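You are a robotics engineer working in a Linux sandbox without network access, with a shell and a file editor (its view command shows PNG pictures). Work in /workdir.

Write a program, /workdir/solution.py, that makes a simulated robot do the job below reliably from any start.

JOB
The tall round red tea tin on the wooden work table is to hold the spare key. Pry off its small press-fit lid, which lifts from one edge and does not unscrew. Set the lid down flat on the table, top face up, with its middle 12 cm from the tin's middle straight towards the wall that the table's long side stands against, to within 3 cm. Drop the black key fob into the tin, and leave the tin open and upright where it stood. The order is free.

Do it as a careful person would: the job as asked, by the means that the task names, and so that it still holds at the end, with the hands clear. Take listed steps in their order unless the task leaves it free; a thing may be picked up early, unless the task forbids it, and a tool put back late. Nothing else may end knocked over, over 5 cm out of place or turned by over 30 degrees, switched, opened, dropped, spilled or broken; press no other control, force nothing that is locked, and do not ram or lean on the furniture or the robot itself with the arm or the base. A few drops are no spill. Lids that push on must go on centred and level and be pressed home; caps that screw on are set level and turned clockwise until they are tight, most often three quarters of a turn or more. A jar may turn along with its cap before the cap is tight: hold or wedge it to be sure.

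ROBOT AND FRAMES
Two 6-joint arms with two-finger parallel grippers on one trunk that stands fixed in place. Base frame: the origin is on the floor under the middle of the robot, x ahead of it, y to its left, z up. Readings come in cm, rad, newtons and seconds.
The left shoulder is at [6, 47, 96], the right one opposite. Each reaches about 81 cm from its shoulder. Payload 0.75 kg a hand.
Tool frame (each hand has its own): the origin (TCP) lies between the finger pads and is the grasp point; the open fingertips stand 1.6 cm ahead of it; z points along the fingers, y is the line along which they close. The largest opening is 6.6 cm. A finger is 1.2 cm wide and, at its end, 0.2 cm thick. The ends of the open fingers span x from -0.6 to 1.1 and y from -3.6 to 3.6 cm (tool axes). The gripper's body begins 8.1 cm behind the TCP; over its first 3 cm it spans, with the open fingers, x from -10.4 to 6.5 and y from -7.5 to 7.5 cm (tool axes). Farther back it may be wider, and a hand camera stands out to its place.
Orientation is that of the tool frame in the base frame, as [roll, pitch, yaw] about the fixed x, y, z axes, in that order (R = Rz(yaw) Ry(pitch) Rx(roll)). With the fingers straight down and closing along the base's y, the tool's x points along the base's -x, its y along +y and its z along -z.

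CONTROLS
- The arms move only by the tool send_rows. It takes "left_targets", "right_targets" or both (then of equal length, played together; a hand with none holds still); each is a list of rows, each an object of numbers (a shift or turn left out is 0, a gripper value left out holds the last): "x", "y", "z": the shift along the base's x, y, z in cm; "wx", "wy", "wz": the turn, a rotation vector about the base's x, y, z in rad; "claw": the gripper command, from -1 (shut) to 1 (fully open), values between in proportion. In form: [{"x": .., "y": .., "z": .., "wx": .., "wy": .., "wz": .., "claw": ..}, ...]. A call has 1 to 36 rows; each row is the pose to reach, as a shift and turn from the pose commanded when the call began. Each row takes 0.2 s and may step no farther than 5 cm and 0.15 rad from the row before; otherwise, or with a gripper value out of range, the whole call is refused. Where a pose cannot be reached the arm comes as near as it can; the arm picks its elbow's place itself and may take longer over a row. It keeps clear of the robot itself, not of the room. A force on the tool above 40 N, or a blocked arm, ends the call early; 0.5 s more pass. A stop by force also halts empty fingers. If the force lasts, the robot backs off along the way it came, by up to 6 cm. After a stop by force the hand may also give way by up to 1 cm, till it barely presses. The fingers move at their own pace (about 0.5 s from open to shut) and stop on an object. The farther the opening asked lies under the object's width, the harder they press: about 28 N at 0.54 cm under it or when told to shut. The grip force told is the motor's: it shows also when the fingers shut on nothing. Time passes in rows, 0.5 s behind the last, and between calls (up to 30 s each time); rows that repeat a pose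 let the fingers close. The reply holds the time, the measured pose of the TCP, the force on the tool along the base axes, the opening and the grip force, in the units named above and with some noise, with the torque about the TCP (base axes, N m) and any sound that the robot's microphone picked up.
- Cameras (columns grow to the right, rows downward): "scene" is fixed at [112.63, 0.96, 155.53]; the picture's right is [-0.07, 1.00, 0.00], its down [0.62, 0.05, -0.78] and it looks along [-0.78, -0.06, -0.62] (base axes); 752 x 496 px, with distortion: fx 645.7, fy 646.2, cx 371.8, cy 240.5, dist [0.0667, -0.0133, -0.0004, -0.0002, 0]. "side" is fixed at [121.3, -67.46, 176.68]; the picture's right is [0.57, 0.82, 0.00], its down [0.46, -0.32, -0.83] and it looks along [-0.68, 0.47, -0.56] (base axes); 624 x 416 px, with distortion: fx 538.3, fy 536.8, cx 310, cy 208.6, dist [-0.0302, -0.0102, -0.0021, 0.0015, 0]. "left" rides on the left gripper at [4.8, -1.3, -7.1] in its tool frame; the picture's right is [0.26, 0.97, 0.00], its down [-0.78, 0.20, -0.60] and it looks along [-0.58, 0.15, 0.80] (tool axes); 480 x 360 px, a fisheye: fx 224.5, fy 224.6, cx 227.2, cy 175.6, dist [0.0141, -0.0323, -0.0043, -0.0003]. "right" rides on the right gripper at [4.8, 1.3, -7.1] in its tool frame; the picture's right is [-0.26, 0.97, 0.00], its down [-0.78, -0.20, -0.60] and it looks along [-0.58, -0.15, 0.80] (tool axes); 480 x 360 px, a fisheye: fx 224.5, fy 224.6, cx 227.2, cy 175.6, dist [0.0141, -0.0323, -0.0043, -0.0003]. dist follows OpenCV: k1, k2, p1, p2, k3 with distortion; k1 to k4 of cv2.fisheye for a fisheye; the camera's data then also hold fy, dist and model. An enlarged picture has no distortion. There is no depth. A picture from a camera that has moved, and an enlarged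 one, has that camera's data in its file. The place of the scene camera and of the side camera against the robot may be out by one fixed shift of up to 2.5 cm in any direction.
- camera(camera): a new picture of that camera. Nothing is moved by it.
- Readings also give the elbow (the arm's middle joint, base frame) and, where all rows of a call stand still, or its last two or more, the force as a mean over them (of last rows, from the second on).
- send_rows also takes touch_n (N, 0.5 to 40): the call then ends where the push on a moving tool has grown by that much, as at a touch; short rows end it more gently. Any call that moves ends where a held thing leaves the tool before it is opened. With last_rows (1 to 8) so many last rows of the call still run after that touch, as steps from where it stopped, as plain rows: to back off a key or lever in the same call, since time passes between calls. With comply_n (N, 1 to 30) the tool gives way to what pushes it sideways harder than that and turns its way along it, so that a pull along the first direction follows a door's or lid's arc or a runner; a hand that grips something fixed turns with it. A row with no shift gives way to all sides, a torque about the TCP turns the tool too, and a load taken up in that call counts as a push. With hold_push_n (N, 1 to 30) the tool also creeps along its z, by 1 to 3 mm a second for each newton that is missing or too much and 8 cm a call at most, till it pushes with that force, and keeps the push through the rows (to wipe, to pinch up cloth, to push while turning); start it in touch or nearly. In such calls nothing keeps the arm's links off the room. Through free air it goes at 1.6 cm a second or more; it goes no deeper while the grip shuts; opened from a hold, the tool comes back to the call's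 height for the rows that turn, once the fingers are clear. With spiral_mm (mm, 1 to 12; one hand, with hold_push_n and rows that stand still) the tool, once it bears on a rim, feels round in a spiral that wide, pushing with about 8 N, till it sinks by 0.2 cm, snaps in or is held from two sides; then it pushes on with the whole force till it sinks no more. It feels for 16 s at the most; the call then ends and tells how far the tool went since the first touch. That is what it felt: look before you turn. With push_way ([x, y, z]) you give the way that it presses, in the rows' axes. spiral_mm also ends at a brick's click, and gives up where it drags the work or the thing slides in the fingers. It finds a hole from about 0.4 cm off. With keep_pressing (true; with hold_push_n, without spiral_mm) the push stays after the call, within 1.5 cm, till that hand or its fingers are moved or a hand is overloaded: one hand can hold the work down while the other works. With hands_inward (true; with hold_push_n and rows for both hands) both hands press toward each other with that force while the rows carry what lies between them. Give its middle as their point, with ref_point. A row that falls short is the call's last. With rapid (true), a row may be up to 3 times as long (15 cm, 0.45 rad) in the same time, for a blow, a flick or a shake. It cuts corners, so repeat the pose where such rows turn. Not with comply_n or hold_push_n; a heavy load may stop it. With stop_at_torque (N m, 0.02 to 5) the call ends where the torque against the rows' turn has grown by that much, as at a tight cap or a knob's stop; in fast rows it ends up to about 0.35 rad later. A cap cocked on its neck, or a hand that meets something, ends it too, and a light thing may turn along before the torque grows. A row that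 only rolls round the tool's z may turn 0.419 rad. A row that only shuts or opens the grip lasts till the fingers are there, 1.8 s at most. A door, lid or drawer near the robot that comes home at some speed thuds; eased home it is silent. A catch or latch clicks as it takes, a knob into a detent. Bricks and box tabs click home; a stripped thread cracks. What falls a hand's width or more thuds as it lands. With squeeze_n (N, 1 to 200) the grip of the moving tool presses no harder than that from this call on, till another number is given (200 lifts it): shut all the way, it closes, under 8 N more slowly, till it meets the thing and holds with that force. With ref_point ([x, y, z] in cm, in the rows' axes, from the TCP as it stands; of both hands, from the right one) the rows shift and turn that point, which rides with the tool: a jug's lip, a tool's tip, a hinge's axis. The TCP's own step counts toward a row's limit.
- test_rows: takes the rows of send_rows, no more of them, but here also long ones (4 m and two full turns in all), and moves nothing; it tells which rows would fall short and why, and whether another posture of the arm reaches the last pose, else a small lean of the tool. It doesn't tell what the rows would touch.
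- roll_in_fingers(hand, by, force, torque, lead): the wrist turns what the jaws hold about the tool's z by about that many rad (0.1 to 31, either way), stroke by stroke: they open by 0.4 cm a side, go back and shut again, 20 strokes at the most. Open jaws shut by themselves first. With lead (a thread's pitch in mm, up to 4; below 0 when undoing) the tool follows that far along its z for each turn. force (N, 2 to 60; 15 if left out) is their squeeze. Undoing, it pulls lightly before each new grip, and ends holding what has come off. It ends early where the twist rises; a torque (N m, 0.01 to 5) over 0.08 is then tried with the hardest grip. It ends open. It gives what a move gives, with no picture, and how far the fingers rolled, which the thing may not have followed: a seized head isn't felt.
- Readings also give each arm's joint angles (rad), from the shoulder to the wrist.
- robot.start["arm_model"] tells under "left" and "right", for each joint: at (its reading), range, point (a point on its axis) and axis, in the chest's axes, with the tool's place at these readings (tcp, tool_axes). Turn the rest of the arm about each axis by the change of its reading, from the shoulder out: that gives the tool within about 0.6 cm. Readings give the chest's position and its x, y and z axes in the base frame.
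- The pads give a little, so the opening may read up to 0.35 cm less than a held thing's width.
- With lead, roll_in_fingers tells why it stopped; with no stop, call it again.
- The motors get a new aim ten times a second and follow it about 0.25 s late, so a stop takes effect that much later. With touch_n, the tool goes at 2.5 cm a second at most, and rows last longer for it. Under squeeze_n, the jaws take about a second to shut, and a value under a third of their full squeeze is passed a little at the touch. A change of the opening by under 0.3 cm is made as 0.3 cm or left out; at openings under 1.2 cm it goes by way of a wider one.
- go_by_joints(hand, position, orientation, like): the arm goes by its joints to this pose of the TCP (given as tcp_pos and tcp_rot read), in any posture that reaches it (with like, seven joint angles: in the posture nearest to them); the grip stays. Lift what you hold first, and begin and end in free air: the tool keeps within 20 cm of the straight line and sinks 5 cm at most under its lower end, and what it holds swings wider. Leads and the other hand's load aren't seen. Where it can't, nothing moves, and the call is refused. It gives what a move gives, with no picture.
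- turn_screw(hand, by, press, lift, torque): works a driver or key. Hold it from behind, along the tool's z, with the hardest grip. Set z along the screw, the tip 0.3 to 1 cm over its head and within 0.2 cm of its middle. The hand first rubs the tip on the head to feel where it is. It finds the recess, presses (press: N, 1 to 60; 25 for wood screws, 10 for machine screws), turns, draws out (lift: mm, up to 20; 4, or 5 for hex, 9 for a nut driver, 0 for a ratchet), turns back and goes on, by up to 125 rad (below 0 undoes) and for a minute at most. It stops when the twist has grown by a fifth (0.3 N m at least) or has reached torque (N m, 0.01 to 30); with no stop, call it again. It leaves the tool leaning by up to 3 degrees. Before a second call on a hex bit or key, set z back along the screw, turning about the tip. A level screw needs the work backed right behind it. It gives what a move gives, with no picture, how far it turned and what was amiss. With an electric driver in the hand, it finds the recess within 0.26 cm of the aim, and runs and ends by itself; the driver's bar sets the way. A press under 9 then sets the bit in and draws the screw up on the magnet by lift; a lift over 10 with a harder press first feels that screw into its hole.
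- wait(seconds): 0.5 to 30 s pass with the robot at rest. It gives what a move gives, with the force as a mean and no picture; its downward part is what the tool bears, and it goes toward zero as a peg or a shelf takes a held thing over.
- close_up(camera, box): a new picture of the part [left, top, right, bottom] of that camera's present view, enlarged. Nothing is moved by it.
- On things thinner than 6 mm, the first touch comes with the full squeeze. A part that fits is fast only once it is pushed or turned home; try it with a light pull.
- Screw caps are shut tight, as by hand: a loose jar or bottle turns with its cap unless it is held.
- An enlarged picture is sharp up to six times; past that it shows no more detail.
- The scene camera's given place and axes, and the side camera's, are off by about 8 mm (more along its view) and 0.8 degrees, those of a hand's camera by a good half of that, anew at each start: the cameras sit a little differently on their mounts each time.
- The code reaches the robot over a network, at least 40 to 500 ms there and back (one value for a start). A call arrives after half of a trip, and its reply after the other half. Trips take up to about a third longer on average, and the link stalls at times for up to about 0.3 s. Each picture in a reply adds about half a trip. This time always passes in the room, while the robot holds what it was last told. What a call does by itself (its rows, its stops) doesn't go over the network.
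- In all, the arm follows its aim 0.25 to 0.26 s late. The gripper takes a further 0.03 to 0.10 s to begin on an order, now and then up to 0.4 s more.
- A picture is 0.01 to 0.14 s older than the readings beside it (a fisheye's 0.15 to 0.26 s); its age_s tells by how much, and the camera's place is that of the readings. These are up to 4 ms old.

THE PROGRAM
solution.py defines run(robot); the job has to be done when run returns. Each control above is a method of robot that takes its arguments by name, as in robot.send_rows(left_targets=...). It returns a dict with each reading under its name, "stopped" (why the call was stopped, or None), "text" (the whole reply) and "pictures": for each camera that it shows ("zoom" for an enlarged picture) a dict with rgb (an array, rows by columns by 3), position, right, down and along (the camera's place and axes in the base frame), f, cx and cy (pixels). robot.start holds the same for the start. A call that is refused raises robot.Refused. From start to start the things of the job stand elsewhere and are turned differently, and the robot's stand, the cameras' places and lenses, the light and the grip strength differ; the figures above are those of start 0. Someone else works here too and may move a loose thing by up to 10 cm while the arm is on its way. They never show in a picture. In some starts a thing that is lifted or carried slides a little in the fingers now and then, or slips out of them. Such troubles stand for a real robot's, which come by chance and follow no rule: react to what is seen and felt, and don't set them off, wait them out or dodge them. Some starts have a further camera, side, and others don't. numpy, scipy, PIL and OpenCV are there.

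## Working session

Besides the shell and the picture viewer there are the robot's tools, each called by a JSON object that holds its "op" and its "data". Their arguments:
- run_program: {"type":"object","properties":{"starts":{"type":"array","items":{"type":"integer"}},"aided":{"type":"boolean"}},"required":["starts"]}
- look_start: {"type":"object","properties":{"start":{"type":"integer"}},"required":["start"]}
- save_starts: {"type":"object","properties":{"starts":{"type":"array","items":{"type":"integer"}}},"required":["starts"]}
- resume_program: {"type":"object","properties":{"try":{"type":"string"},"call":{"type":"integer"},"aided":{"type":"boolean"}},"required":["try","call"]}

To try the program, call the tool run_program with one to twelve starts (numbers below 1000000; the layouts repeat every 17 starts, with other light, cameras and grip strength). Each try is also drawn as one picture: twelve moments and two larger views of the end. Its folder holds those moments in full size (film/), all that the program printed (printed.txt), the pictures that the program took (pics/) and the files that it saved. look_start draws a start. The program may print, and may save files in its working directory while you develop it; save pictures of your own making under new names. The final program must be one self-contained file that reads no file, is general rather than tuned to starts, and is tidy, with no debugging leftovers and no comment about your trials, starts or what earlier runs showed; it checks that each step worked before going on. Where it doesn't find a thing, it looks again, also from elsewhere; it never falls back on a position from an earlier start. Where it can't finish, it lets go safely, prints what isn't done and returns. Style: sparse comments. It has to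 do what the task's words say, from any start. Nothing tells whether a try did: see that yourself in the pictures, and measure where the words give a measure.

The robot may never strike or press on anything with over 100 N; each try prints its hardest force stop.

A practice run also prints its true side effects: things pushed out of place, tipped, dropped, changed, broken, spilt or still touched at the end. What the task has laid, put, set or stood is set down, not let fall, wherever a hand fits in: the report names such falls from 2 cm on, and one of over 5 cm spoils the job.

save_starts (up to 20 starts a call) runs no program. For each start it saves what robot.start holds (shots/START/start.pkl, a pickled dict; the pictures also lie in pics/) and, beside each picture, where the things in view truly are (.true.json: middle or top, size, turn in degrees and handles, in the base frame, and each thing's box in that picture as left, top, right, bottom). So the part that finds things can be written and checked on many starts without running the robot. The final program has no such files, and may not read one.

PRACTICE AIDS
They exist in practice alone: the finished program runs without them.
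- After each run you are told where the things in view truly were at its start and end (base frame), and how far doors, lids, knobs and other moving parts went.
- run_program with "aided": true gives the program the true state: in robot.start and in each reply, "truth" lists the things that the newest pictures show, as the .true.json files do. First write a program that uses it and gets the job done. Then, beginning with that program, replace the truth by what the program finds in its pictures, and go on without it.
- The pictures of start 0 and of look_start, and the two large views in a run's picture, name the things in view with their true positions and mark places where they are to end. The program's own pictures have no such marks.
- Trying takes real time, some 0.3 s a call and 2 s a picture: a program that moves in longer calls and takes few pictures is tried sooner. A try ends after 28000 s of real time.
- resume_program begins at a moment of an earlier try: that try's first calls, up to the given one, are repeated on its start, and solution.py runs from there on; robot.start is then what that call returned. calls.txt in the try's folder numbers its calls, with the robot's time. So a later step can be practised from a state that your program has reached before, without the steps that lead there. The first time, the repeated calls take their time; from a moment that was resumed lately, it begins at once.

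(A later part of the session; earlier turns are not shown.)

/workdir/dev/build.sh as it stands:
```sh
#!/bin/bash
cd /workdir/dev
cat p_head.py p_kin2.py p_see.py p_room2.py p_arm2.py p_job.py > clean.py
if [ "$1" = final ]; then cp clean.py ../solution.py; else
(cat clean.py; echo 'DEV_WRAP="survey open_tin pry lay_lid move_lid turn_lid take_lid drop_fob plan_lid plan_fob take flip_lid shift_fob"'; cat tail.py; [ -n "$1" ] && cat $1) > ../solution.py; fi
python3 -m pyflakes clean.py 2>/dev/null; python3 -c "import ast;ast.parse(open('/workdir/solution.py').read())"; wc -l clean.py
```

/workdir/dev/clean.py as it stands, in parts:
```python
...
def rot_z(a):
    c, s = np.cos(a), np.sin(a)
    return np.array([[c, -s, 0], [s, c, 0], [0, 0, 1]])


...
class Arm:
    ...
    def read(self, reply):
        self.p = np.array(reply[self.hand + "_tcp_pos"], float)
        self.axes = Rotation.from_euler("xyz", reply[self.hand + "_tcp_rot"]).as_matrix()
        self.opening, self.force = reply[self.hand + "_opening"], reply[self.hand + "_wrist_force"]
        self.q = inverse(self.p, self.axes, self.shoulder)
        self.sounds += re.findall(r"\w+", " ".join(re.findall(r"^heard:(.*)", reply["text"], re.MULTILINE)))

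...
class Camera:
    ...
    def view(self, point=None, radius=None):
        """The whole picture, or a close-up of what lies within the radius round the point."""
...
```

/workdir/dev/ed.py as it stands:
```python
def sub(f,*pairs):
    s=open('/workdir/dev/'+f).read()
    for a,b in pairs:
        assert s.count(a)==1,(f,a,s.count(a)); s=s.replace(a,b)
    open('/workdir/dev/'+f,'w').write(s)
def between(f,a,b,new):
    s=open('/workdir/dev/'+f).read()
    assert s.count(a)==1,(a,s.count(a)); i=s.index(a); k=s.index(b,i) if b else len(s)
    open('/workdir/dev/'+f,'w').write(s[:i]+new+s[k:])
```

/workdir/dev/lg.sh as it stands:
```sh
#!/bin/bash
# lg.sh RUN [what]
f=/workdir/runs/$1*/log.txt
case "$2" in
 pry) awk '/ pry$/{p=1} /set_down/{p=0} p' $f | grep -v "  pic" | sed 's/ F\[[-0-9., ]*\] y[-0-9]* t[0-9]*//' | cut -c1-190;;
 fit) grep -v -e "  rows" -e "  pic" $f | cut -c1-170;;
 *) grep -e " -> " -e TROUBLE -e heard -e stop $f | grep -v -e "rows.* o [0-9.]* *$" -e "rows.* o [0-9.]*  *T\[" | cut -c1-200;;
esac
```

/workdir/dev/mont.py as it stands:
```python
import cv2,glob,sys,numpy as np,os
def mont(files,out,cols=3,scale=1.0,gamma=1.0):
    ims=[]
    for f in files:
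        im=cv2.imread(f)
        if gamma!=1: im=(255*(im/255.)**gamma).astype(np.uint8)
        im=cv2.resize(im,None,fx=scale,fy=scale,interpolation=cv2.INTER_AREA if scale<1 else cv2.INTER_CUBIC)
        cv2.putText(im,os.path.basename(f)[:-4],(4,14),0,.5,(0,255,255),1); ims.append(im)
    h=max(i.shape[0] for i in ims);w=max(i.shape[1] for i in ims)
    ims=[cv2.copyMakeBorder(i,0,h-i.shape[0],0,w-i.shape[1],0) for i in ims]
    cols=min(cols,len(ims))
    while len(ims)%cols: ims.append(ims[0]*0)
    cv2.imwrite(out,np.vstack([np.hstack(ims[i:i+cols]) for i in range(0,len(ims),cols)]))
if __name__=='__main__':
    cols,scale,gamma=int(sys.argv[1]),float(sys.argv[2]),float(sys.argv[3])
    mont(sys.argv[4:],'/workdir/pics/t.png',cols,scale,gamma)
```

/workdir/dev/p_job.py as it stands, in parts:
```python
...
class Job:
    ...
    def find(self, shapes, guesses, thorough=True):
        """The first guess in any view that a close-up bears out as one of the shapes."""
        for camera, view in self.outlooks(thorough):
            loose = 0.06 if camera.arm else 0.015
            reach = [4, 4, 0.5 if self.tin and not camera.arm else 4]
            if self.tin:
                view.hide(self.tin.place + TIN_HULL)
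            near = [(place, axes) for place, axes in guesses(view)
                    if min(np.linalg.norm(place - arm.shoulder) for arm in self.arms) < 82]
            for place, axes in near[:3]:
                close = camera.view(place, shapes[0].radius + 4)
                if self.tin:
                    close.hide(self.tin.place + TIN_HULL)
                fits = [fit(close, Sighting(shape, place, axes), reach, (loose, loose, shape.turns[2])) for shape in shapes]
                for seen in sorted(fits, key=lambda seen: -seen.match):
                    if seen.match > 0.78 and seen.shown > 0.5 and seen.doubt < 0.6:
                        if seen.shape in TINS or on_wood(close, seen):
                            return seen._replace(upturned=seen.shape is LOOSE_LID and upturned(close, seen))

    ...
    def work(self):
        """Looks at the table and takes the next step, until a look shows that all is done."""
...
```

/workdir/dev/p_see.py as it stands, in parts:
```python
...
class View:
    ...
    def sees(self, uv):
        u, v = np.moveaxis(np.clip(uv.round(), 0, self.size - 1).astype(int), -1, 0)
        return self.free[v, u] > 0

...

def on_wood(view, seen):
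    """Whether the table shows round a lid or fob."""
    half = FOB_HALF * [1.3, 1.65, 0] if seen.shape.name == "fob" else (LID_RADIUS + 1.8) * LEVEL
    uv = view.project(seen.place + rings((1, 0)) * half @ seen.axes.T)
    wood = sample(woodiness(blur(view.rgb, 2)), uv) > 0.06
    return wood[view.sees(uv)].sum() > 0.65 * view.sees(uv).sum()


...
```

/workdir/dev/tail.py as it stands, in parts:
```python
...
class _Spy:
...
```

View /workdir/runs/025_start71/film.png

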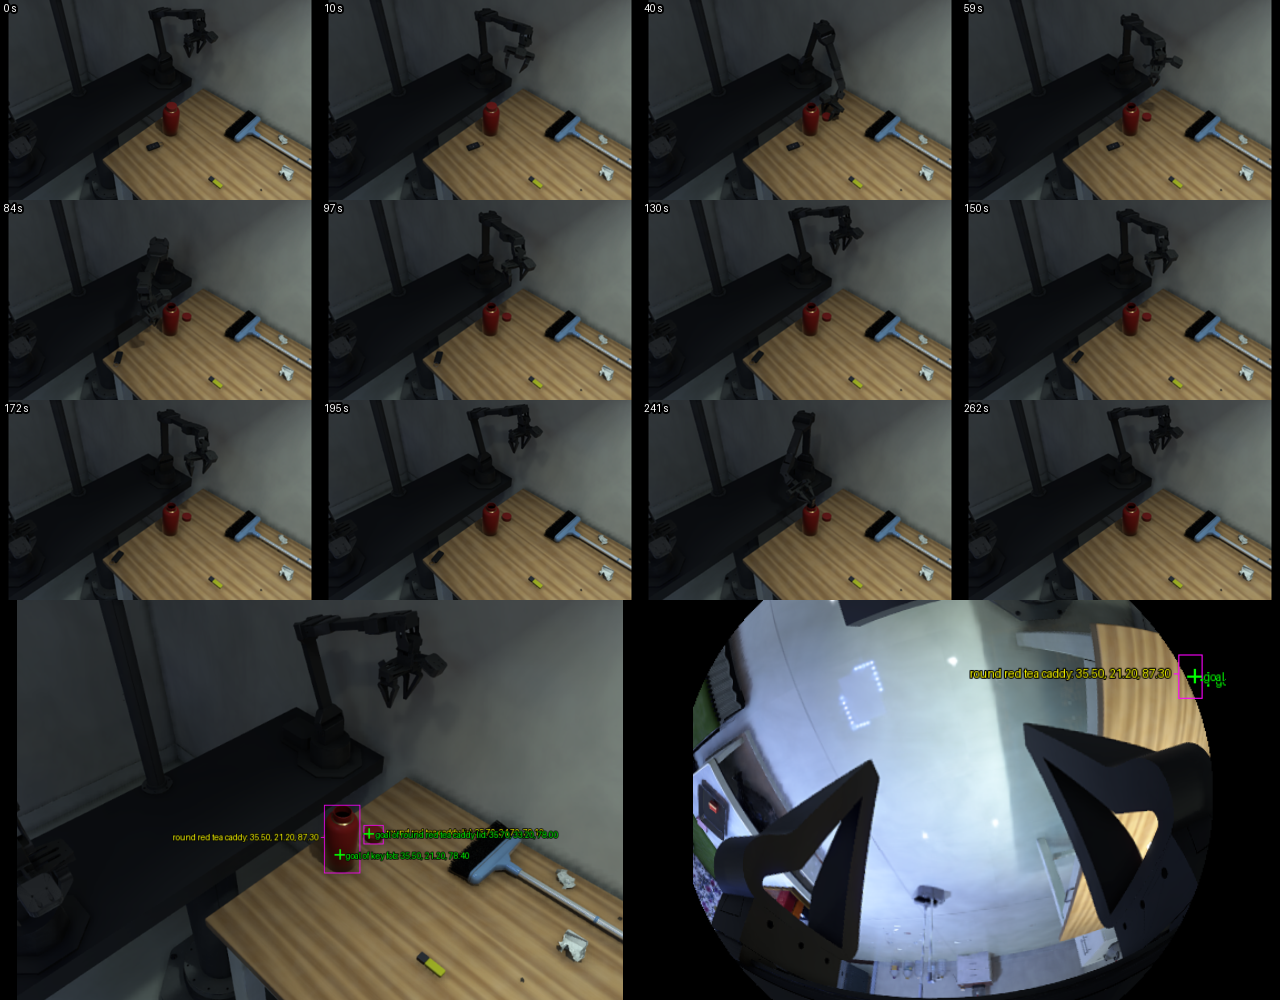

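```bash
cd /workdir; ls runs/025_start71/fit1[2346][0147]_fob* ; python3 dev/mont.py 2 0.8 1 runs/025_start71/fit121_fob_9*.jpg runs/025_start71/fit134_fob_9*.jpg runs/025_start71/fit147_fob_9*.jpg runs/025_start71/fit160_fob_9*.jpg; sed -n '/ 7[0-7] /p' runs/025_start71/log.txt | cut -c1-200 | tail -12
```

```text
runs/025_start71/fit121_fob_40.jpg
runs/025_start71/fit121_fob_47.jpg
runs/025_start71/fit121_fob_99.jpg
runs/025_start71/fit130_fob_40.jpg
runs/025_start71/fit130_fob_96.jpg
runs/025_start71/fit134_fob_40.jpg
runs/025_start71/fit134_fob_42.jpg
runs/025_start71/fit134_fob_97.jpg
runs/025_start71/fit147_fob_40.jpg
runs/025_start71/fit147_fob_43.jpg
runs/025_start71/fit147_fob_97.jpg
runs/025_start71/fit160_fob_39.jpg
runs/025_start71/fit160_fob_40.jpg
runs/025_start71/fit160_fob_99.jpg
runs/025_start71/fit164_fob_40.jpg
runs/025_start71/fit164_fob_50.jpg
runs/025_start71/fit164_fob_96.jpg
runs/025_start71/fit167_fob_51.jpg
runs/025_start71/fit167_fob_99.jpg
  70   72.5   rows l 1 [-0.01  0.01 -0.35]  -> [37.99  6.74 80.08] [ 3.14  0.26 -1.97] F [ 2. -2.  9.] o 6.59  T[35.5, 21.2, 87.3] y179 t0 L[35.7, 34.7, 79.1] y-170 t0 F[37.8, 7.8, 78.7] y70 t0
  71   73.3   rows l 1 [-0.01  0.01 -0.35]  -> [37.99  6.74 80.08] [ 3.14  0.26 -1.97] F [ 1. -1. 14.] o 6.59  T[35.5, 21.2, 87.3] y179 t0 L[35.7, 34.7, 79.1] y-170 t0 F[37.8, 7.8, 78.7] y70 t0
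  72   74.1   rows l 1 [ 0.35 -0.5   2.88]  -> [37.95  6.78 80.07] [-3.14  0.27 -1.96] F [  7. -10.  -6.] o 6.59  T[35.5, 21.2, 87.3] y179 t0 L[35.7, 34.7, 79.1] y-170 t0 F[37.8, 7.8, 78.7] y70 t0
  73   74.9   rows l 1 [-0.   0.   0.2]  -> [37.91  6.89 80.12] [ 3.14  0.27 -1.96] F [ 6. -6. -8.] o 6.59  
  74   76.3   rows l 3 [0 0 0] -1 -> [37.92  6.87 80.17] [ 3.14  0.27 -1.96] F [  8. -11.  -1.] o 3.29  
  75   77.7   rows l 4 [ 0.09 -0.33  4.37]  -> [38.03  6.54 84.18] [ 3.14  0.26 -1.97] F [ 0.  1. -9.] o 3.29  T[35.5, 21.2, 87.3] y179 t0 L[35.7, 34.7, 79.1] y-170 t0 F[37.8, 7.5, 82.8] y69 t0
  76   77.7   pic close_up {'camera': 'left', 'box': [86, 17, 357, 288]} T[35.5, 21.2, 87.3] y179 t0 L[35.7, 34.7, 79.1] y-170 t0 F[37.8, 7.5, 82.8] y69 t0
  76   77.7   fit fob [38.39  7.2  83.02] moved [ 0.03 -0.13  0.2 ] up [-0.01 -0.05  1.  ] s 0.88 m 1.00 d 0.03
  77   82.1   rows l 12 [-3.56  3.57 17.29]  -> [37.11  7.78 98.01] [-3.14  0.27 -1.97] F [ 3. -2.  2.] o 0.0 stopped in row 7 (left hand): the held thing left the tool; the commanded pose is now the 
  77   82.1 drop_fob TROUBLE the left arm stopped: stopped in row 7 (left hand): the held thing left the tool; the commanded pose is now the measured one
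```

View /workdir/pics/t.png

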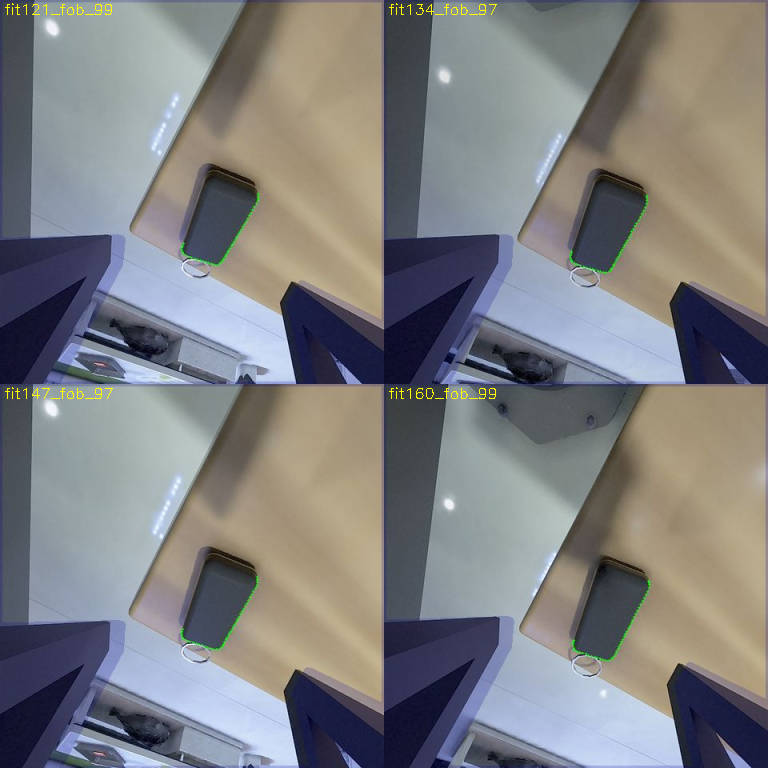

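```bash
cd /workdir; python3 - <<'E'
import glob,re
for f in sorted(glob.glob('runs/0*/log.txt')):
    L=open(f).read().split('\n')
    for i,l in enumerate(L):
        if 'fit wood False' in l:
            prev=[x for x in L[max(0,i-4):i] if 'fit fob' in x or 'fit lid' in x][-2:]
            print(f[5:16], l[12:70], '|', ' ; '.join(re.sub(r'moved.*\] s','s',p[14:]) for p in prev))
E
```

```text
017_start33   fit wood False 48 [-0.21 -0.19  0.31] | fit lid [49.97  9.58 78.87] s 0.92 m 0.95 d 0.11
017_start33   fit wood False 48 [-0.2  -0.19  0.31] | fit lid [49.97  9.58 78.89] s 0.92 m 0.95 d 0.11
017_start33   fit wood False 48 [-0.2  -0.19  0.31] | fit lid [49.98  9.58 78.89] s 0.92 m 0.95 d 0.11
017_start33   fit wood False 48 [-0.2  -0.19  0.31] | fit lid [49.96  9.59 78.86] s 0.92 m 0.96 d 0.11
017_start40   fit wood False 64 [-0.08 -0.05  0.03] | fit fob [60.07 41.75 78.77] s 1.00 m 0.30 d 0.36 ; fit fob- [59.82 45.49 78.81] s 1.00 m 0.78 d 0.37
018_start50   fit wood False 64 [-0.14 -0.1   0.35] | fit lid [48.86  9.89 78.86] s 1.00 m 1.00 d 0.14
018_start50   fit wood False 64 [-0.14 -0.1   0.35] | fit lid [48.86  9.89 78.86] s 1.00 m 0.99 d 0.14
021_start54   fit wood False 64 [-0.07  0.05  0.24] | fit lid [34.37 33.61 78.73] s 1.00 m 0.96 d 0.08
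021_start59   fit wood False 64 [-0.03  0.06  0.26] | fit lid [39.27 30.94 78.13] s 1.00 m 0.92 d 0.07
024_start66   fit wood False 42 [-0.08  0.01  0.29] | fit fob [39.84 58.28 78.77] s 0.68 m 0.35 d 0.32 ; fit fob- [39.52 58.02 78.78] s 0.64 m 0.89 d 0.33
024_start66   fit wood False 64 [-0.2  -0.17 -0.13] | fit fob [ 36.57 -19.37  78.77] s 1.00 m 0.33 d 0.31 ; fit fob- [ 36.57 -19.37  78.77] s 1.00 m 0.79 d 0.31
025_start71   fit wood False 64 [-0.21 -0.02  0.21] | fit fob [29.64 -9.59 77.47] s 1.00 m 0.41 d 0.35 ; fit fob- [29.74 -9.74 77.25] s 1.00 m 1.00 d 0.38
025_start71   fit wood False 64 [-0.08  0.03  0.21] | fit fob [29.82 -9.48 77.52] s 1.00 m 0.41 d 0.33 ; fit fob- [29.92 -9.6  77.3 ] s 1.00 m 0.99 d 0.36
025_start71   fit wood False 64 [-0.19 -0.02  0.2 ] | fit fob [29.47 -9.62 77.4 ] s 1.00 m 0.41 d 0.35 ; fit fob- [29.58 -9.79 77.17] s 1.00 m 0.99 d 0.39
025_start76   fit wood False 64 [-0.58 -0.09 -0.03] | fit fob [62.94 55.24 78.77] s 1.00 m 0.41 d 0.35 ; fit fob- [62.98 55.23 78.78] s 1.00 m 0.82 d 0.35
025_start77   fit wood False 64 [-0.05 -0.02  0.33] | fit fob [29.64 -3.31 78.54] s 1.00 m 0.99 d 0.33 ; fit fob- [29.82 -3.46 78.67] s 1.00 m 1.00 d 0.35
025_start77   fit wood False 64 [-0.05 -0.02  0.33] | fit fob [29.64 -3.31 78.54] s 1.00 m 0.99 d 0.33 ; fit fob- [29.82 -3.46 78.67] s 1.00 m 1.00 d 0.35
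025_start77   fit wood False 64 [-0.05 -0.02  0.33] | fit fob [27.12 -0.64 78.53] s 1.00 m 1.00 d 0.33 ; fit fob- [27.31 -0.78 78.66] s 1.00 m 1.00 d 0.35
025_start77   fit wood False 64 [-0.05 -0.02  0.33] | fit fob [27.12 -0.64 78.53] s 1.00 m 1.00 d 0.33 ; fit fob- [27.31 -0.78 78.66] s 1.00 m 1.00 d 0.35
025_start81   fit wood False 64 [-0.15 -0.13 -0.08] | fit lid [37.   24.44 78.68] s 1.00 m 0.99 d 0.17
025_start81   fit wood False 64 [-0.15 -0.13 -0.09] | fit lid [37.   24.44 78.67] s 1.00 m 0.99 d 0.17
```

```bash
cd /workdir/dev; python3 - <<'E'
from ed import *
sub('p_see.py',
('''def on_wood(view, seen):
    """Whether the table shows round a lid or fob."""
''','''def credible(view, seen):
    """Whether a lid or fob matches all round, or at least has the table showing round it."""
'''),
("    return wood[view.sees(uv)].sum() > 0.65 * view.sees(uv).sum()","    return seen.match * seen.shown > 0.92 or wood[view.sees(uv)].sum() > 0.65 * view.sees(uv).sum()"))
s=open('p_job.py').read().replace('on_wood(','credible('); open('p_job.py','w').write(s)
s=open('tail.py').read().replace('on_wood','credible'); open('tail.py','w').write(s)
E
grep -n "on_wood\|credible" p_see.py p_job.py tail.py; ./build.sh; cd ..; for s in 78 81 79 72; do echo == $s; dev/lg.sh 025_start$s | cut -c1-170; done
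```

```text
p_see.py:278:def credible(view, seen):
p_job.py:76:                        if seen.shape in TINS or credible(close, seen):
p_job.py:126:        if name == "fob" and not credible(view, seen):
tail.py:41:_ow0 = credible
tail.py:42:def credible(view, seen):
1094 clean.py
== 78
  17   10.7 survey -> tin [57.05 -0.92 96.6 ] lid False goal [65.56  7.54 78.  ] fob [ 42.75 -21.1   78.63] wall [0.71 0.7 ] 92 | T[55.8, 2.6, 87.3] y135 t0 L[55.8, 2.6, 
  17   10.7 plan_lid -> ('left', array([-0.79,  0.8 ,  0.  ]), array([65.56,  7.54, 78.  ]), np.float64(-0.7853981633974483)) 0.2s
  52   66.2   rows l 2 [-0.42 -0.49  0.  ]  -> [55.7   3.09 97.49] [-2.7   0.9   2.69] F [ 2.  3. 19.] o 5.31  heard: pop T[55.1, 1.9, 87.3] y131 t0 L[55.2, 2.0, 96.1] y1
  82  106.3 survey -> tin [55.32  2.48 96.6 ] lid [63.86 10.27 79.08] goal [63.83 10.94 78.  ] fob [ 41.78 -16.91  78.38] wall [0.71 0.7 ] 92 | T[55.2, 2.0, 87.3] y134 t0
  82  106.3 plan_fob -> ('right', array([0. , 0.2, 0. ])) 0.3s
 124  176.9   rows r 3 [0 0 0] 1 -> [54.77  0.77 98.84] [ 3.12 -1.36  0.29] F [2. 3. 0.] o 6.58  heard: thud T[55.1, 2.1, 87.3] y134 t0 L[63.5, 9.7, 79.1] y133 t0 F[54.1,
 138  190.8 survey -> tin [55.29  2.44 96.6 ] lid [63.84 10.22 79.08] goal [63.8 10.9 78. ] fob None wall [0.71 0.7 ] 92 | T[55.1, 2.1, 87.3] y134 t0 L[63.5, 9.7, 79.1] y
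== 81
  14    3.2 survey -> tin [36.69 12.41 96.6 ] lid False goal [36.78 24.41 78.  ] fob [34.21  1.87 78.6 ] wall [0.01 1.  ] 64 | T[38.0, 12.3, 87.3] y-180 t0 L[38.0, 12.3, 
  14    3.2 plan_lid -> ('left', array([-2.09,  0.5 ,  0.  ]), array([36.78, 24.41, 78.  ]), np.float64(-2.356194490192345)) 0.4s
  32   43.9   rows l 2 [ 0.22 -0.04  0.  ]  -> [37.67 12.03 97.17] [2.93 0.55 0.96] F [ 8. -1. 26.] o 5.38  heard: pop T[38.0, 12.2, 87.3] y-180 t0 L[37.9, 12.2, 96.0] y-
  67   98.9 survey -> tin [37.54 12.12 96.6 ] lid [37.87 23.49 78.98] goal [37.62 24.12 78.  ] fob [34.94  1.34 78.76] wall [0.01 1.  ] 64 | T[38.0, 12.2, 87.3] y180 t0 L
  67   98.9 plan_fob -> ('right', array([0. , 0.3, 1. ])) 0.2s
 109  168.9   rows r 3 [0 0 0] 1 -> [37.9  10.7  99.31] [-3.14  1.26 -2.61] F [ 1.  0. -1.] o 6.57  heard: thud T[38.1, 12.1, 87.3] y180 t0 L[37.9, 24.6, 79.1] y167 t0 F[
 128  200.6 survey -> tin [37.62 11.97 96.6 ] lid [37.86 23.48 78.95] goal [37.71 23.97 78.  ] fob None wall [0.01 1.  ] 64 | T[38.1, 12.1, 87.3] y180 t0 L[37.9, 24.6, 79
== 79
  14    2.1 survey -> tin [43.45 18.11 96.6 ] lid False goal [43.43 30.11 78.  ] fob [50.52  0.66 78.49] wall [-0.  1.] 59 | T[43.6, 20.7, 87.3] y-180 t0 L[43.6, 20.7, 95
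  14    2.1 plan_lid -> ('left', array([-1.83,  0.5 ,  0.  ]), array([43.43, 30.11, 78.  ]), np.float64(-2.0943951023931953)) 0.5s
  34   37.0   rows l 2 [0.13 0.03 0.  ]  -> [44.21 20.64 98.27] [2.89 0.64 1.2 ] F [ 8.  0. 26.] o 5.24  heard: pop T[43.7, 20.5, 87.3] y177 t0 L[43.6, 20.5, 96.1] y176 t
  66   71.7 survey -> tin [44.17 20.08 96.6 ] lid [43.98 31.86 78.9 ] goal [44.15 32.08 78.  ] fob [51.21  2.65 78.55] wall [-0.  1.] 59 | T[43.7, 20.5, 87.3] y176 t0 L[4
  66   71.7 plan_fob -> ('left', array([3.14, 0.3 , 0.  ])) 0.1s
 110  141.6   rows l 3 [0 0 0] 1 -> [42.4  23.29 96.93] [-3.13 -1.25 -0.01] F [ 1. -1.  4.] o 6.6  heard: thud T[43.8, 20.7, 87.3] y176 t0 L[43.6, 32.1, 79.1] y157 t0 F[4
 126  154.9 survey -> tin [44.28 20.28 96.6 ] lid [43.99 31.89 78.89] goal [44.26 32.28 78.  ] fob None wall [-0.  1.] 59 | T[43.8, 20.7, 87.3] y176 t0 L[43.6, 32.1, 79.1
== 72
  14    2.3 survey -> tin [61.18 19.85 96.6 ] lid False goal [61.24 31.85 78.  ] fob [37.52 -1.9  78.74] wall [0.01 1.  ] 67 | T[59.6, 22.3, 87.3] y-180 t0 L[59.6, 22.3, 
  14    2.3 plan_lid -> ('left', array([-0.79,  0.65,  0.  ]), array([61.24, 31.85, 78.  ]), np.float64(-1.3089969389957472)) 0.4s
  38   41.0   rows l 2 [-0.29 -0.34  0.  ]  -> [59.63 22.47 96.94] [-2.9   0.77  2.5 ] F [-11.   7.  26.] o 5.27  heard: pop T[59.5, 22.3, 87.3] y180 t0 L[59.6, 22.3, 96.
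  67   76.5 survey -> tin [59.62 22.1  96.6 ] lid [60.19 33.99 78.66] goal [59.68 34.1  78.  ] fob [36.05  0.43 78.72] wall [0.01 1.  ] 67 | T[59.5, 22.2, 87.3] y-178 t0 
  67   76.5 plan_fob -> ('left', array([3.14, 0.4 , 1.  ])) 0.3s
 108  138.6   rows l 3 [0 0 0] 1 -> [59.   23.44 99.23] [3.14 1.17 2.09] F [-0. -1.  2.] o 6.59  heard: thud T[59.3, 22.0, 87.3] y-178 t0 L[60.3, 34.1, 79.1] y154 t0 F[58
 123  148.4 survey -> tin [59.33 21.87 96.6 ] lid [60.21 33.98 78.69] goal [59.4  33.87 78.  ] fob None wall [0.01 1.  ] 67 | T[59.3, 22.0, 87.3] y-178 t0 L[60.3, 34.1, 7
```

```bash
cd /workdir; for s in 71 72 73 74 75 76 77 78 79 80 81 82; do echo "$s maxtilt $(grep -o 'T\[[^]]*\] y[-0-9]* t[0-9]*' runs/025_start$s/log.txt | sed 's/.* t//' | sort -n | tail -1) pry-calls $(dev/lg.sh 025_start$s pry | grep -c rows) maxF $(grep -o 'F \[[^]]*\]' runs/025_start$s/log.txt | python3 -c "
import sys,numpy as np
print(round(max(np.linalg.norm([float(x) for x in l.strip()[3:-1].split()]) for l in sys.stdin)))")"; done; dev/lg.sh 025_start78 pry | cut -c1-175
```

```text
71 maxtilt 2 pry-calls 10 maxF 32
72 maxtilt 2 pry-calls 19 maxF 30
73 maxtilt 2 pry-calls 16 maxF 33
74 maxtilt 1 pry-calls 12 maxF 28
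75 maxtilt 1 pry-calls 12 maxF 34
76 maxtilt 1 pry-calls 11 maxF 29
77 maxtilt 1 pry-calls 11 maxF 29
78 maxtilt 3 pry-calls 29 maxF 28
79 maxtilt 1 pry-calls 13 maxF 29
80 maxtilt 2 pry-calls 21 maxF 31
81 maxtilt 1 pry-calls 13 maxF 29
82 maxtilt 1 pry-calls 10 maxF 32
  29   39.2 pry
  30   40.3   rows l 1 [ 0.   0.  -0.5]  -> [56.    3.34 97.57] [-3.1   0.82  2.38] F [ 16. -13.   0.] o 5.17  T[56.0, 2.5, 87.5] y135 t1 L[55.9, 2.5, 96.1] y135 t1
  31   41.4   rows l 1 [-0.07  0.06 -0.5 ]  -> [56.04  3.42 97.41] [-3.1   0.83  2.38] F [ 18. -16.   3.] o 5.17  T[56.0, 2.6, 87.3] y135 t0 L[55.9, 2.6, 95.9] y135 t0
  32   42.4   rows l 1 [-0.11 -0.02 -0.5 ]  -> [56.03  3.47 97.4 ] [-3.1   0.84  2.39] F [ 18. -15.   4.] o 5.17  T[56.0, 2.6, 87.3] y135 t0 L[55.9, 2.6, 95.9] y135 t1
  33   43.7   rows l 1 [-0.11 -0.06 -0.5 ]  -> [56.05  3.51 97.38] [-3.1   0.85  2.39] F [ 17. -12.   4.] o 5.17  T[55.9, 2.6, 87.3] y135 t1 L[55.9, 2.6, 95.9] y135 t1
  34   44.7   rows l 1 [-0.13 -0.1  -0.5 ]  -> [56.06  3.53 97.36] [-3.1   0.85  2.39] F [ 16. -12.   7.] o 5.17  T[55.9, 2.6, 87.3] y135 t0 L[55.9, 2.6, 95.9] y135 t1
  35   45.8   rows l 1 [-0.15 -0.12 -0.5 ]  -> [56.    3.54 97.36] [-3.1   0.87  2.39] F [ 17. -11.   7.] o 5.17  T[55.9, 2.6, 87.3] y135 t1 L[55.8, 2.6, 95.9] y135 t1
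  36   46.8   rows l 1 [-0.09 -0.13 -0.5 ]  -> [56.01  3.47 97.35] [-3.11  0.87  2.39] F [14. -8.  8.] o 5.17  T[55.9, 2.6, 87.3] y135 t1 L[55.8, 2.5, 95.9] y135 t1
  37   47.9   rows l 1 [-0.1  -0.05 -0.5 ]  -> [56.08  3.43 97.32] [-3.11  0.88  2.39] F [16. -9. 11.] o 5.17  T[55.9, 2.5, 87.3] y135 t0 L[55.9, 2.5, 95.9] y135 t1
  38   48.9   rows l 1 [-0.18 -0.01 -0.5 ]  -> [56.01  3.47 97.31] [-3.11  0.89  2.39] F [15. -9. 14.] o 5.17  T[55.9, 2.5, 87.3] y135 t1 L[55.8, 2.5, 95.9] y135 t1
  39   50.0   rows l 1 [-0.11 -0.05 -0.5 ]  -> [56.03  3.45 97.29] [-3.11  0.9   2.39] F [15. -8. 14.] o 5.17  T[55.9, 2.5, 87.3] y135 t1 L[55.8, 2.5, 95.9] y135 t1
  40   51.1   rows l 1 [-0.14 -0.03 -0.5 ]  -> [55.99  3.46 97.29] [-3.11  0.91  2.39] F [16. -8. 16.] o 5.17  T[55.9, 2.5, 87.3] y135 t1 L[55.8, 2.5, 95.9] y135 t1
  41   52.1   rows l 1 [-0.1  -0.04 -0.5 ]  -> [55.98  3.45 97.27] [-3.12  0.92  2.39] F [16. -8. 17.] o 5.17  T[55.9, 2.5, 87.3] y135 t1 L[55.7, 2.5, 95.9] y135 t1
  42   53.2   rows l 1 [-0.09 -0.02 -0.5 ]  -> [56.01  3.44 97.27] [-3.12  0.93  2.39] F [15. -7. 20.] o 5.17  T[55.9, 2.5, 87.3] y135 t1 L[55.8, 2.4, 95.9] y135 t1
  43   54.4   rows l 2 [-0.13 -0.01 -0.5 ]  -> [56.    3.4  97.26] [-3.1   0.94  2.4 ] F [15. -6. 21.] o 5.17  T[55.8, 2.4, 87.3] y135 t1 L[55.7, 2.4, 95.9] y135 t1
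  44   55.9   rows l 2 [-0.11  0.03  0.  ]  -> [55.97  3.44 97.24] [-3.07  0.94  2.41] F [18. -9. 20.] o 5.2  T[55.8, 2.4, 87.3] y134 t1 L[55.7, 2.4, 95.9] y134 t0
  45   57.1   rows l 2 [-0.08  0.    0.  ]  -> [55.81  3.3  97.19] [-3.03  0.94  2.44] F [ 8. -2. 17.] o 5.22  T[55.5, 2.3, 87.3] y133 t0 L[55.5, 2.3, 95.9] y134 t0
  46   58.4   rows l 2 [0.09 0.15 0.  ]  -> [55.69  3.33 97.14] [-2.98  0.94  2.48] F [ 6. -3. 15.] o 5.27  T[55.4, 2.2, 87.3] y132 t0 L[55.4, 2.3, 95.9] y133 t0
  47   59.6   rows l 2 [0.22 0.13 0.  ]  -> [55.65  3.38 97.08] [-2.93  0.93  2.52] F [-2.  2. 16.] o 5.31  T[55.3, 2.2, 87.3] y131 t0 L[55.3, 2.3, 95.9] y132 t0
  48   60.9   rows l 2 [0.27 0.09 0.  ]  -> [55.72  3.42 97.09] [-2.89  0.93  2.53] F [-12.   8.  15.] o 5.34  T[55.3, 2.3, 87.3] y130 t1 L[55.3, 2.3, 95.9] y132 t1
  49   62.4   rows l 2 [0.21 0.06 0.  ]  -> [56.12  3.67 97.22] [-2.85  0.92  2.57] F [-5.  5. 17.] o 5.34  T[55.5, 2.4, 87.4] y130 t2 L[55.7, 2.6, 96.0] y132 t2
  50   63.7   rows l 2 [-0.18 -0.18  0.  ]  -> [56.23  3.79 97.26] [-2.83  0.92  2.58] F [-2.  4. 18.] o 5.34  T[55.5, 2.5, 87.5] y130 t3 L[55.8, 2.7, 96.0] y131 t3
  51   65.0   rows l 2 [-0.29 -0.3   0.  ]  -> [56.37  3.99 97.31] [-2.8   0.92  2.6 ] F [-5.  8. 17.] o 5.34  T[55.6, 2.6, 87.5] y130 t3 L[56.0, 2.9, 96.1] y131 t3
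  52   66.2   rows l 2 [-0.42 -0.49  0.  ]  -> [55.7   3.09 97.49] [-2.7   0.9   2.69] F [ 2.  3. 19.] o 5.31  heard: pop T[55.1, 1.9, 87.3] y131 t0 L[55.2, 2.0, 96.1] y132 t8
  53   68.5   rows l 7 [0.9  0.55 3.5 ]  -> [55.48  3.18 97.61] [-2.73  0.84  2.67] F [-9.  7.  3.] o 5.29  T[55.0, 2.1, 87.3] y133 t0 L[55.1, 2.2, 96.2] y133 t9
  54   70.9   rows l 8 [0.9  0.55 3.5 ]  -> [56.02  3.56 98.92] [-3.01  0.83  2.46] F [-10.   8.  -5.] o 5.22  T[55.4, 2.4, 87.5] y134 t3 L[55.9, 2.7, 97.5] y134 t5
  55   72.4   rows l 3 [-0.1   0.04  0.99]  -> [56.03  3.57 99.72] [-3.01  0.83  2.46] F [-10.   7.  -6.] o 5.22  T[55.0, 2.1, 87.3] y134 t1 L[55.9, 2.7, 98.3] y134 t6
  56   73.7   rows l 2 [-0.09 -0.49 -2.42]  -> [55.92  3.23 99.36] [-3.09  0.8   2.39] F [-17.  14.  -2.] o 5.22  
  57   74.7   rows l 1 [-0.1   0.26  3.33]  -> [55.84  3.28 99.44] [-3.1   0.79  2.38] F [-2.  2. -8.] o 5.22  
  58   75.8   rows l 1 [-0.04  0.21  0.57]  -> [ 55.87   3.22 100.12] [-3.1   0.81  2.38] F [ 20. -17.   2.] o 5.22  
  59   75.8   fit tin [55.32  2.48 97.01] moved [-0.77 -0.74  0.01] up [0.02 0.03 1.  ] s 0.81 m 0.95 d 0.04
```

```bash
cd /workdir; python3 - <<'E'
import glob,re,numpy as np
n=0
for f in sorted(glob.glob('runs/0*/log.txt')):
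    last={};had=False
    for l in open(f):
        for k,a,b,c in re.findall(r'([TFL])\[([-\d.]+), ([-\d.]+), ([-\d.]+)\]',l):
            p=np.array([float(a),float(b),float(c)]); had=True
            if k in last and abs(p[2]-last[k][2])<0.3 and p[2]<88 and np.linalg.norm(p-last[k])>2 and (k=='T' or p[2]<79.5): print(f[5:16],l[:12],k,last[k],p)
            last[k]=p
    n+=had
print(n,'logs with truth')
E
```

```text
014_start27   51   56.3  T [56.   2.8 87.3] [55.9  5.  87.4]
75 logs with truth
```

```bash
cd /workdir/dev; cat > x.py <<'E'

def run(robot):
    rng=np.random.default_rng(int(abs(robot.start["left_tcp_pos"][0]*100+robot.start["right_tcp_pos"][1]*1000)))
    def off():
        a=rng.uniform(0,6.283); return rng.uniform(5,10)*np.array([np.cos(a),np.sin(a),0])
    o,d,i=Job.open_tin,Job.drop_fob,Job.insert
    done=set()
    def open_tin(self):
        if 'o' not in done:
            done.add('o'); e=off(); print("tin belief off",e); self.tin=self.room.things["tin"]=self.tin._replace(place=self.tin.place+e)
        o(self)
    def drop_fob(self):
        if 'd' not in done:
            done.add('d')
            while True:
                e=off()
                if np.linalg.norm((self.fob.place+e-self.tin.place)[:2])>10: break
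            print("fob belief off",e); self.fob=self.room.things["fob"]=self.fob._replace(place=self.fob.place+e,axes=self.fob.axes@rot_z(rng.normal()*.3))
        d(self)
    def insert(self,arm,held):
        if 'i' not in done:
            done.add('i'); e=off(); print("mouth belief off",e); self.tin=self.tin._replace(place=self.tin.place+e)
        i(self,arm,held)
    Job.open_tin,Job.drop_fob,Job.insert=open_tin,drop_fob,insert
    Job(_Spy(robot)).work()
E
./build.sh x.py
```

```text
1094 clean.py
```

{"op": "run_program", "data": {"starts": [83,84,85,86,87,88], "aided": true}}

```text
start 83: the program ran to its end; ended at 257 s after 232 calls; force stops 0; side effects: none; picture: runs/026_start83/film.png
truly, at the start (base frame, cm): round red tea caddy middle [52.8, 23.1, 87.3], turned -180.0 degrees; round red tea caddy lid middle [52.8, 23.1, 95.9], turned -180.0 degrees; work table top [100.0, 35.5, 78.0], turned -180.0 degrees; key fob middle [29.3, 6.7, 78.7], turned -79.0 degrees; round caddy top [52.8, 23.1, 78.4], turned -180.0 degrees
truly, at the end (base frame, cm): round red tea caddy middle [53.2, 23.1, 87.3], turned -179.0 degrees; round red tea caddy lid middle [53.8, 35.4, 79.1], turned -162.0 degrees; work table top [100.0, 35.5, 78.0], turned -180.0 degrees; key fob middle [53.5, 23.1, 81.3], turned -10.0 degrees; round caddy top [53.2, 23.1, 78.4], turned -179.0 degrees
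truly, parts that move: bristles turns from -50 (shut) to 50 (open) degrees: -0.9 at the start, -0.9 to -0.9 on the way, -0.9 at the end; bristles turns from -50 (shut) to 50 (open) degrees: -0.9 at the start, -0.9 to -0.9 on the way, -0.9 at the end; bristles turns from -50 (shut) to 50 (open) degrees: 0 at the start, 0 to 0 on the way, 0 at the end; bristles turns from -50 (shut) to 50 (open) degrees: 0 at the start, 0 to 0 on the way, 0 at the end; bristles turns from -50 (shut) to 50 (open) degrees: -0.9 at the start, -0.9 to -0.9 on the way, -0.9 at the end; bristles turns from -50 (shut) to 50 (open) degrees: 0 at the start, 0 to 0 on the way, 0 at the end; bristles turns from -50 (shut) to 50 (open) degrees: -0.9 at the start, -0.9 to -0.9 on the way, -0.9 at the end; bristles turns from -50 (shut) to 50 (open) degrees: 0 at the start, 0 to 0 on the way, 0 at the end
tin belief off [-8.08 -5.41  0.  ]
Trying again: the tin is not where it was
fob belief off [-6.18  2.34  0.  ]
mouth belief off [ 2.93 -7.5   0.  ]
Trying again: the tin is not where it was
Trying again: the left arm stopped: stopped in row 4 (left hand): the held thing left the tool; the commanded pose is now the measured one
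Trying again: the left arm stopped: stopped in row 4 (left hand): the held thing left the tool; the commanded pose is now the measured one
Done.

start 84: the program ran to its end; ended at 177 s after 168 calls; force stops 0; side effects: none; picture: runs/026_start84/film.png
truly, at the start (base frame, cm): round red tea caddy middle [41.9, 0.5, 87.3], turned 135.0 degrees; round red tea caddy lid middle [41.9, 0.5, 95.9], turned 135.0 degrees; work table top [110.0, -31.5, 78.0], turned 135.0 degrees; key fob middle [33.9, -13.7, 78.7], turned 59.0 degrees
truly, at the end (base frame, cm): round red tea caddy middle [42.3, 0.4, 87.3], turned 138.0 degrees; round red tea caddy lid middle [50.8, 9.1, 79.1], turned 137.0 degrees; work table top [110.0, -31.5, 78.0], turned 135.0 degrees; key fob middle [41.9, 0.7, 81.3], turned 98.0 degrees; round caddy top [42.3, 0.4, 78.4], turned 138.0 degrees
truly, parts that move: bristles turns from -50 (shut) to 50 (open) degrees: -0.9 at the start, -0.9 to -0.9 on the way, -0.9 at the end; bristles turns from -50 (shut) to 50 (open) degrees: 0 at the start, 0 to 0 on the way, 0 at the end; bristles turns from -50 (shut) to 50 (open) degrees: -0.9 at the start, -0.9 to -0.9 on the way, -0.9 at the end; bristles turns from -50 (shut) to 50 (open) degrees: 0 at the start, 0 to 0 on the way, 0 at the end; left work table drawer slides from 0 (shut) to 330 (open) mm: 0 at the start, 0 to 0 on the way, 0 at the end; bristles turns from -50 (shut) to 50 (open) degrees: -0.9 at the start, -0.9 to -0.9 on the way, -0.9 at the end; bristles turns from -50 (shut) to 50 (open) degrees: 0 at the start, 0 to 0 on the way, 0 at the end
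tin belief off [1.04 9.25 0.  ]
fob belief off [ 5.53 -7.89  0.  ]
Trying again: the fob is not where it was
mouth belief off [5.53 6.2  0.  ]
Trying again: the right arm stopped: stopped in row 6 (right hand): the held thing left the tool; the commanded pose is now the measured one
Done.

start 85: the program ran to its end; ended at 218 s after 185 calls; force stops 0; side effects: none; picture: runs/026_start85/film.png
truly, at the start (base frame, cm): round red tea caddy middle [55.7, 17.8, 87.3], turned -180.0 degrees; round red tea caddy lid middle [55.7, 17.8, 95.9], turned -180.0 degrees; work table top [105.0, 40.5, 78.0], turned -180.0 degrees; key fob middle [47.1, 1.0, 78.7], turned -63.0 degrees; round caddy top [55.7, 17.8, 78.4], turned -180.0 degrees
truly, at the end (base frame, cm): round red tea caddy middle [55.8, 17.8, 87.3], turned 179.0 degrees; round red tea caddy lid middle [55.6, 29.9, 79.1], turned 148.0 degrees; work table top [105.0, 40.5, 78.0], turned -180.0 degrees; key fob middle [55.2, 19.1, 82.7], turned -63.0 degrees; round caddy top [55.8, 17.8, 78.4], turned 179.0 degrees
truly, parts that move: bristles turns from -50 (shut) to 50 (open) degrees: -0.9 at the start, -0.9 to -0.9 on the way, -0.9 at the end; bristles turns from -50 (shut) to 50 (open) degrees: 0 at the start, 0 to 0 on the way, 0 at the end; bristles turns from -50 (shut) to 50 (open) degrees: -0.9 at the start, -0.9 to -0.9 on the way, -0.9 at the end; bristles turns from -50 (shut) to 50 (open) degrees: 0 at the start, 0 to 0 on the way, 0 at the end; bristles turns from -50 (shut) to 50 (open) degrees: -0.9 at the start, -0.9 to -0.9 on the way, -0.9 at the end; bristles turns from -50 (shut) to 50 (open) degrees: 0 at the start, 0 to 0 on the way, 0 at the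 end; left work table drawer slides from 0 (shut) to 330 (open) mm: 0 at the start, 0 to 0 on the way, 0 at the end; bristles turns from -50 (shut) to 50 (open) degrees: -0.9 at the start, -0.9 to -0.9 on the way, -0.9 at the end
tin belief off [-2.09  4.68  0.  ]
fob belief off [8.06 1.06 0.  ]
Trying again: the fob is not where it was
mouth belief off [ 5.05 -4.74  0.  ]
Trying again: the tin is not where it was
Done.

start 86: the program ran to its end; ended at 255 s after 176 calls; force stops 0; side effects: none; picture: runs/026_start86/film.png
truly, at the start (base frame, cm): round red tea caddy middle [56.2, 12.1, 87.3], turned -180.0 degrees; round red tea caddy lid middle [56.2, 12.1, 95.9], turned -180.0 degrees; work table top [100.0, 35.5, 78.0], turned -180.0 degrees; key fob middle [35.3, 7.9, 78.7], turned 145.0 degrees
truly, at the end (base frame, cm): round red tea caddy middle [56.3, 12.2, 87.3], turned -177.0 degrees; round red tea caddy lid middle [56.2, 23.8, 79.1], turned 139.0 degrees; work table top [100.0, 35.5, 78.0], turned -180.0 degrees; key fob middle [57.0, 13.8, 83.1], turned 20.0 degrees
truly, parts that move: bristles turns from -50 (shut) to 50 (open) degrees: -0.9 at the start, -0.9 to -0.9 on the way, -0.9 at the end; bristles turns from -50 (shut) to 50 (open) degrees: 0 at the start, 0 to 0 on the way, 0 at the end; bristles turns from -50 (shut) to 50 (open) degrees: -0.9 at the start, -0.9 to -0.9 on the way, -0.9 at the end; bristles turns from -50 (shut) to 50 (open) degrees: 0 at the start, 0 to 0 on the way, 0 at the end; bristles turns from -50 (shut) to 50 (open) degrees: -0.9 at the start, -0.9 to -0.9 on the way, -0.9 at the end; bristles turns from -50 (shut) to 50 (open) degrees: 0 at the start, 0 to 0 on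 the way, 0 at the end; bristles turns from -50 (shut) to 50 (open) degrees: -0.9 at the start, -0.9 to -0.9 on the way, -0.9 at the end; bristles turns from -50 (shut) to 50 (open) degrees: 0 at the start, 0 to 0 on the way, 0 at the end
tin belief off [3.46 6.23 0.  ]
Trying again: the tin is not where it was
fob belief off [ 1.39 -5.83  0.  ]
mouth belief off [-7.61 -5.17  0.  ]
Trying again: the tin is not where it was
Done.

start 87: the program ran to its end; ended at 236 s after 172 calls; force stops 0; side effects: none; picture: runs/026_start87/film.png
truly, at the start (base frame, cm): round red tea caddy middle [42.1, 12.1, 87.3], turned -180.0 degrees; round red tea caddy lid middle [42.1, 12.1, 95.9], turned -180.0 degrees; work table top [100.0, 35.5, 78.0], turned -180.0 degrees; key fob middle [34.8, -3.0, 78.7], turned 172.0 degrees; round caddy top [42.1, 12.1, 78.4], turned -180.0 degrees
truly, at the end (base frame, cm): round red tea caddy middle [41.7, 12.0, 87.3], turned -178.0 degrees; round red tea caddy lid middle [41.0, 24.0, 79.1], turned 152.0 degrees; work table top [100.0, 35.5, 78.0], turned -180.0 degrees; key fob middle [41.6, 12.1, 83.1], turned -51.0 degrees; round caddy top [41.7, 12.0, 78.4], turned -178.0 degrees
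truly, parts that move: bristles turns from -50 (shut) to 50 (open) degrees: -0.9 at the start, -0.9 to -0.9 on the way, -0.9 at the end; bristles turns from -50 (shut) to 50 (open) degrees: 0 at the start, 0 to 0 on the way, 0 at the end; bristles turns from -50 (shut) to 50 (open) degrees: -0.9 at the start, -0.9 to -0.9 on the way, -0.9 at the end; bristles turns from -50 (shut) to 50 (open) degrees: 0 at the start, 0 to 0 on the way, 0 at the end; bristles turns from -50 (shut) to 50 (open) degrees: -0.9 at the start, -0.9 to -0.9 on the way, -0.9 at the end; bristles turns from -50 (shut) to 50 (open) degrees: 0 at the start, 0 to 0 on the way, 0 at the end; left work table drawer slides from 0 (shut) to 330 (open) mm: 0 at the start, 0 to 0 on the way, 0 at the end; bristles turns from -50 (shut) to 50 (open) degrees: -0.9 at the start, -0.9 to -0.9 on the way, -0.9 at the end
tin belief off [ 5.84 -5.51  0.  ]
fob belief off [-8.62 -0.24  0.  ]
Trying again: the fob is not where it was
mouth belief off [9.57 2.33 0.  ]
Trying again: the tin is not where it was
Done.

start 88: the program ran to its end; ended at 228 s after 191 calls; force stops 0; side effects: none; picture: runs/026_start88/film.png
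truly, at the start (base frame, cm): round red tea caddy middle [35.7, 21.2, 87.3], turned -180.0 degrees; round red tea caddy lid middle [35.7, 21.2, 95.9], turned -180.0 degrees; work table top [100.0, 35.5, 78.0], turned -180.0 degrees; key fob middle [37.8, 7.8, 78.7], turned 70.0 degrees
truly, at the end (base frame, cm): round red tea caddy middle [36.0, 21.3, 87.3], turned -180.0 degrees; round red tea caddy lid middle [36.5, 34.1, 79.1], turned 173.0 degrees; work table top [100.0, 35.5, 78.0], turned -180.0 degrees; key fob middle [36.3, 22.8, 82.7], turned -105.0 degrees; round caddy top [36.0, 21.3, 78.4], turned -180.0 degrees
truly, parts that move: bristles turns from -50 (shut) to 50 (open) degrees: -0.9 at the start, -0.9 to -0.9 on the way, -0.9 at the end; bristles turns from -50 (shut) to 50 (open) degrees: 0 at the start, 0 to 0 on the way, 0 at the end; bristles turns from -50 (shut) to 50 (open) degrees: -0.9 at the start, -0.9 to -0.9 on the way, -0.9 at the end; bristles turns from -50 (shut) to 50 (open) degrees: 0 at the start, 0 to 0 on the way, 0 at the end; bristles turns from -50 (shut) to 50 (open) degrees: -0.9 at the start, -0.9 to -0.9 on the way, -0.9 at the end; bristles turns from -50 (shut) to 50 (open) degrees: 0 at the start, 0 to 0 on the way, 0 at the end; bristles turns from -50 (shut) to 50 (open) degrees: -0.9 at the start, -0.9 to -0.9 on the way, -0.9 at the end; bristles turns from -50 (shut) to 50 (open) degrees: 0 at the start, 0 to 0 on the way, 0 at the end
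tin belief off [-8.18 -0.32  0.  ]
Trying again: the tin is not where it was
fob belief off [6.4  1.18 0.  ]
Trying again: the fob is not where it was
mouth belief off [-7.06 -1.75  0.  ]
Trying again: the tin is not where it was
Done.
```

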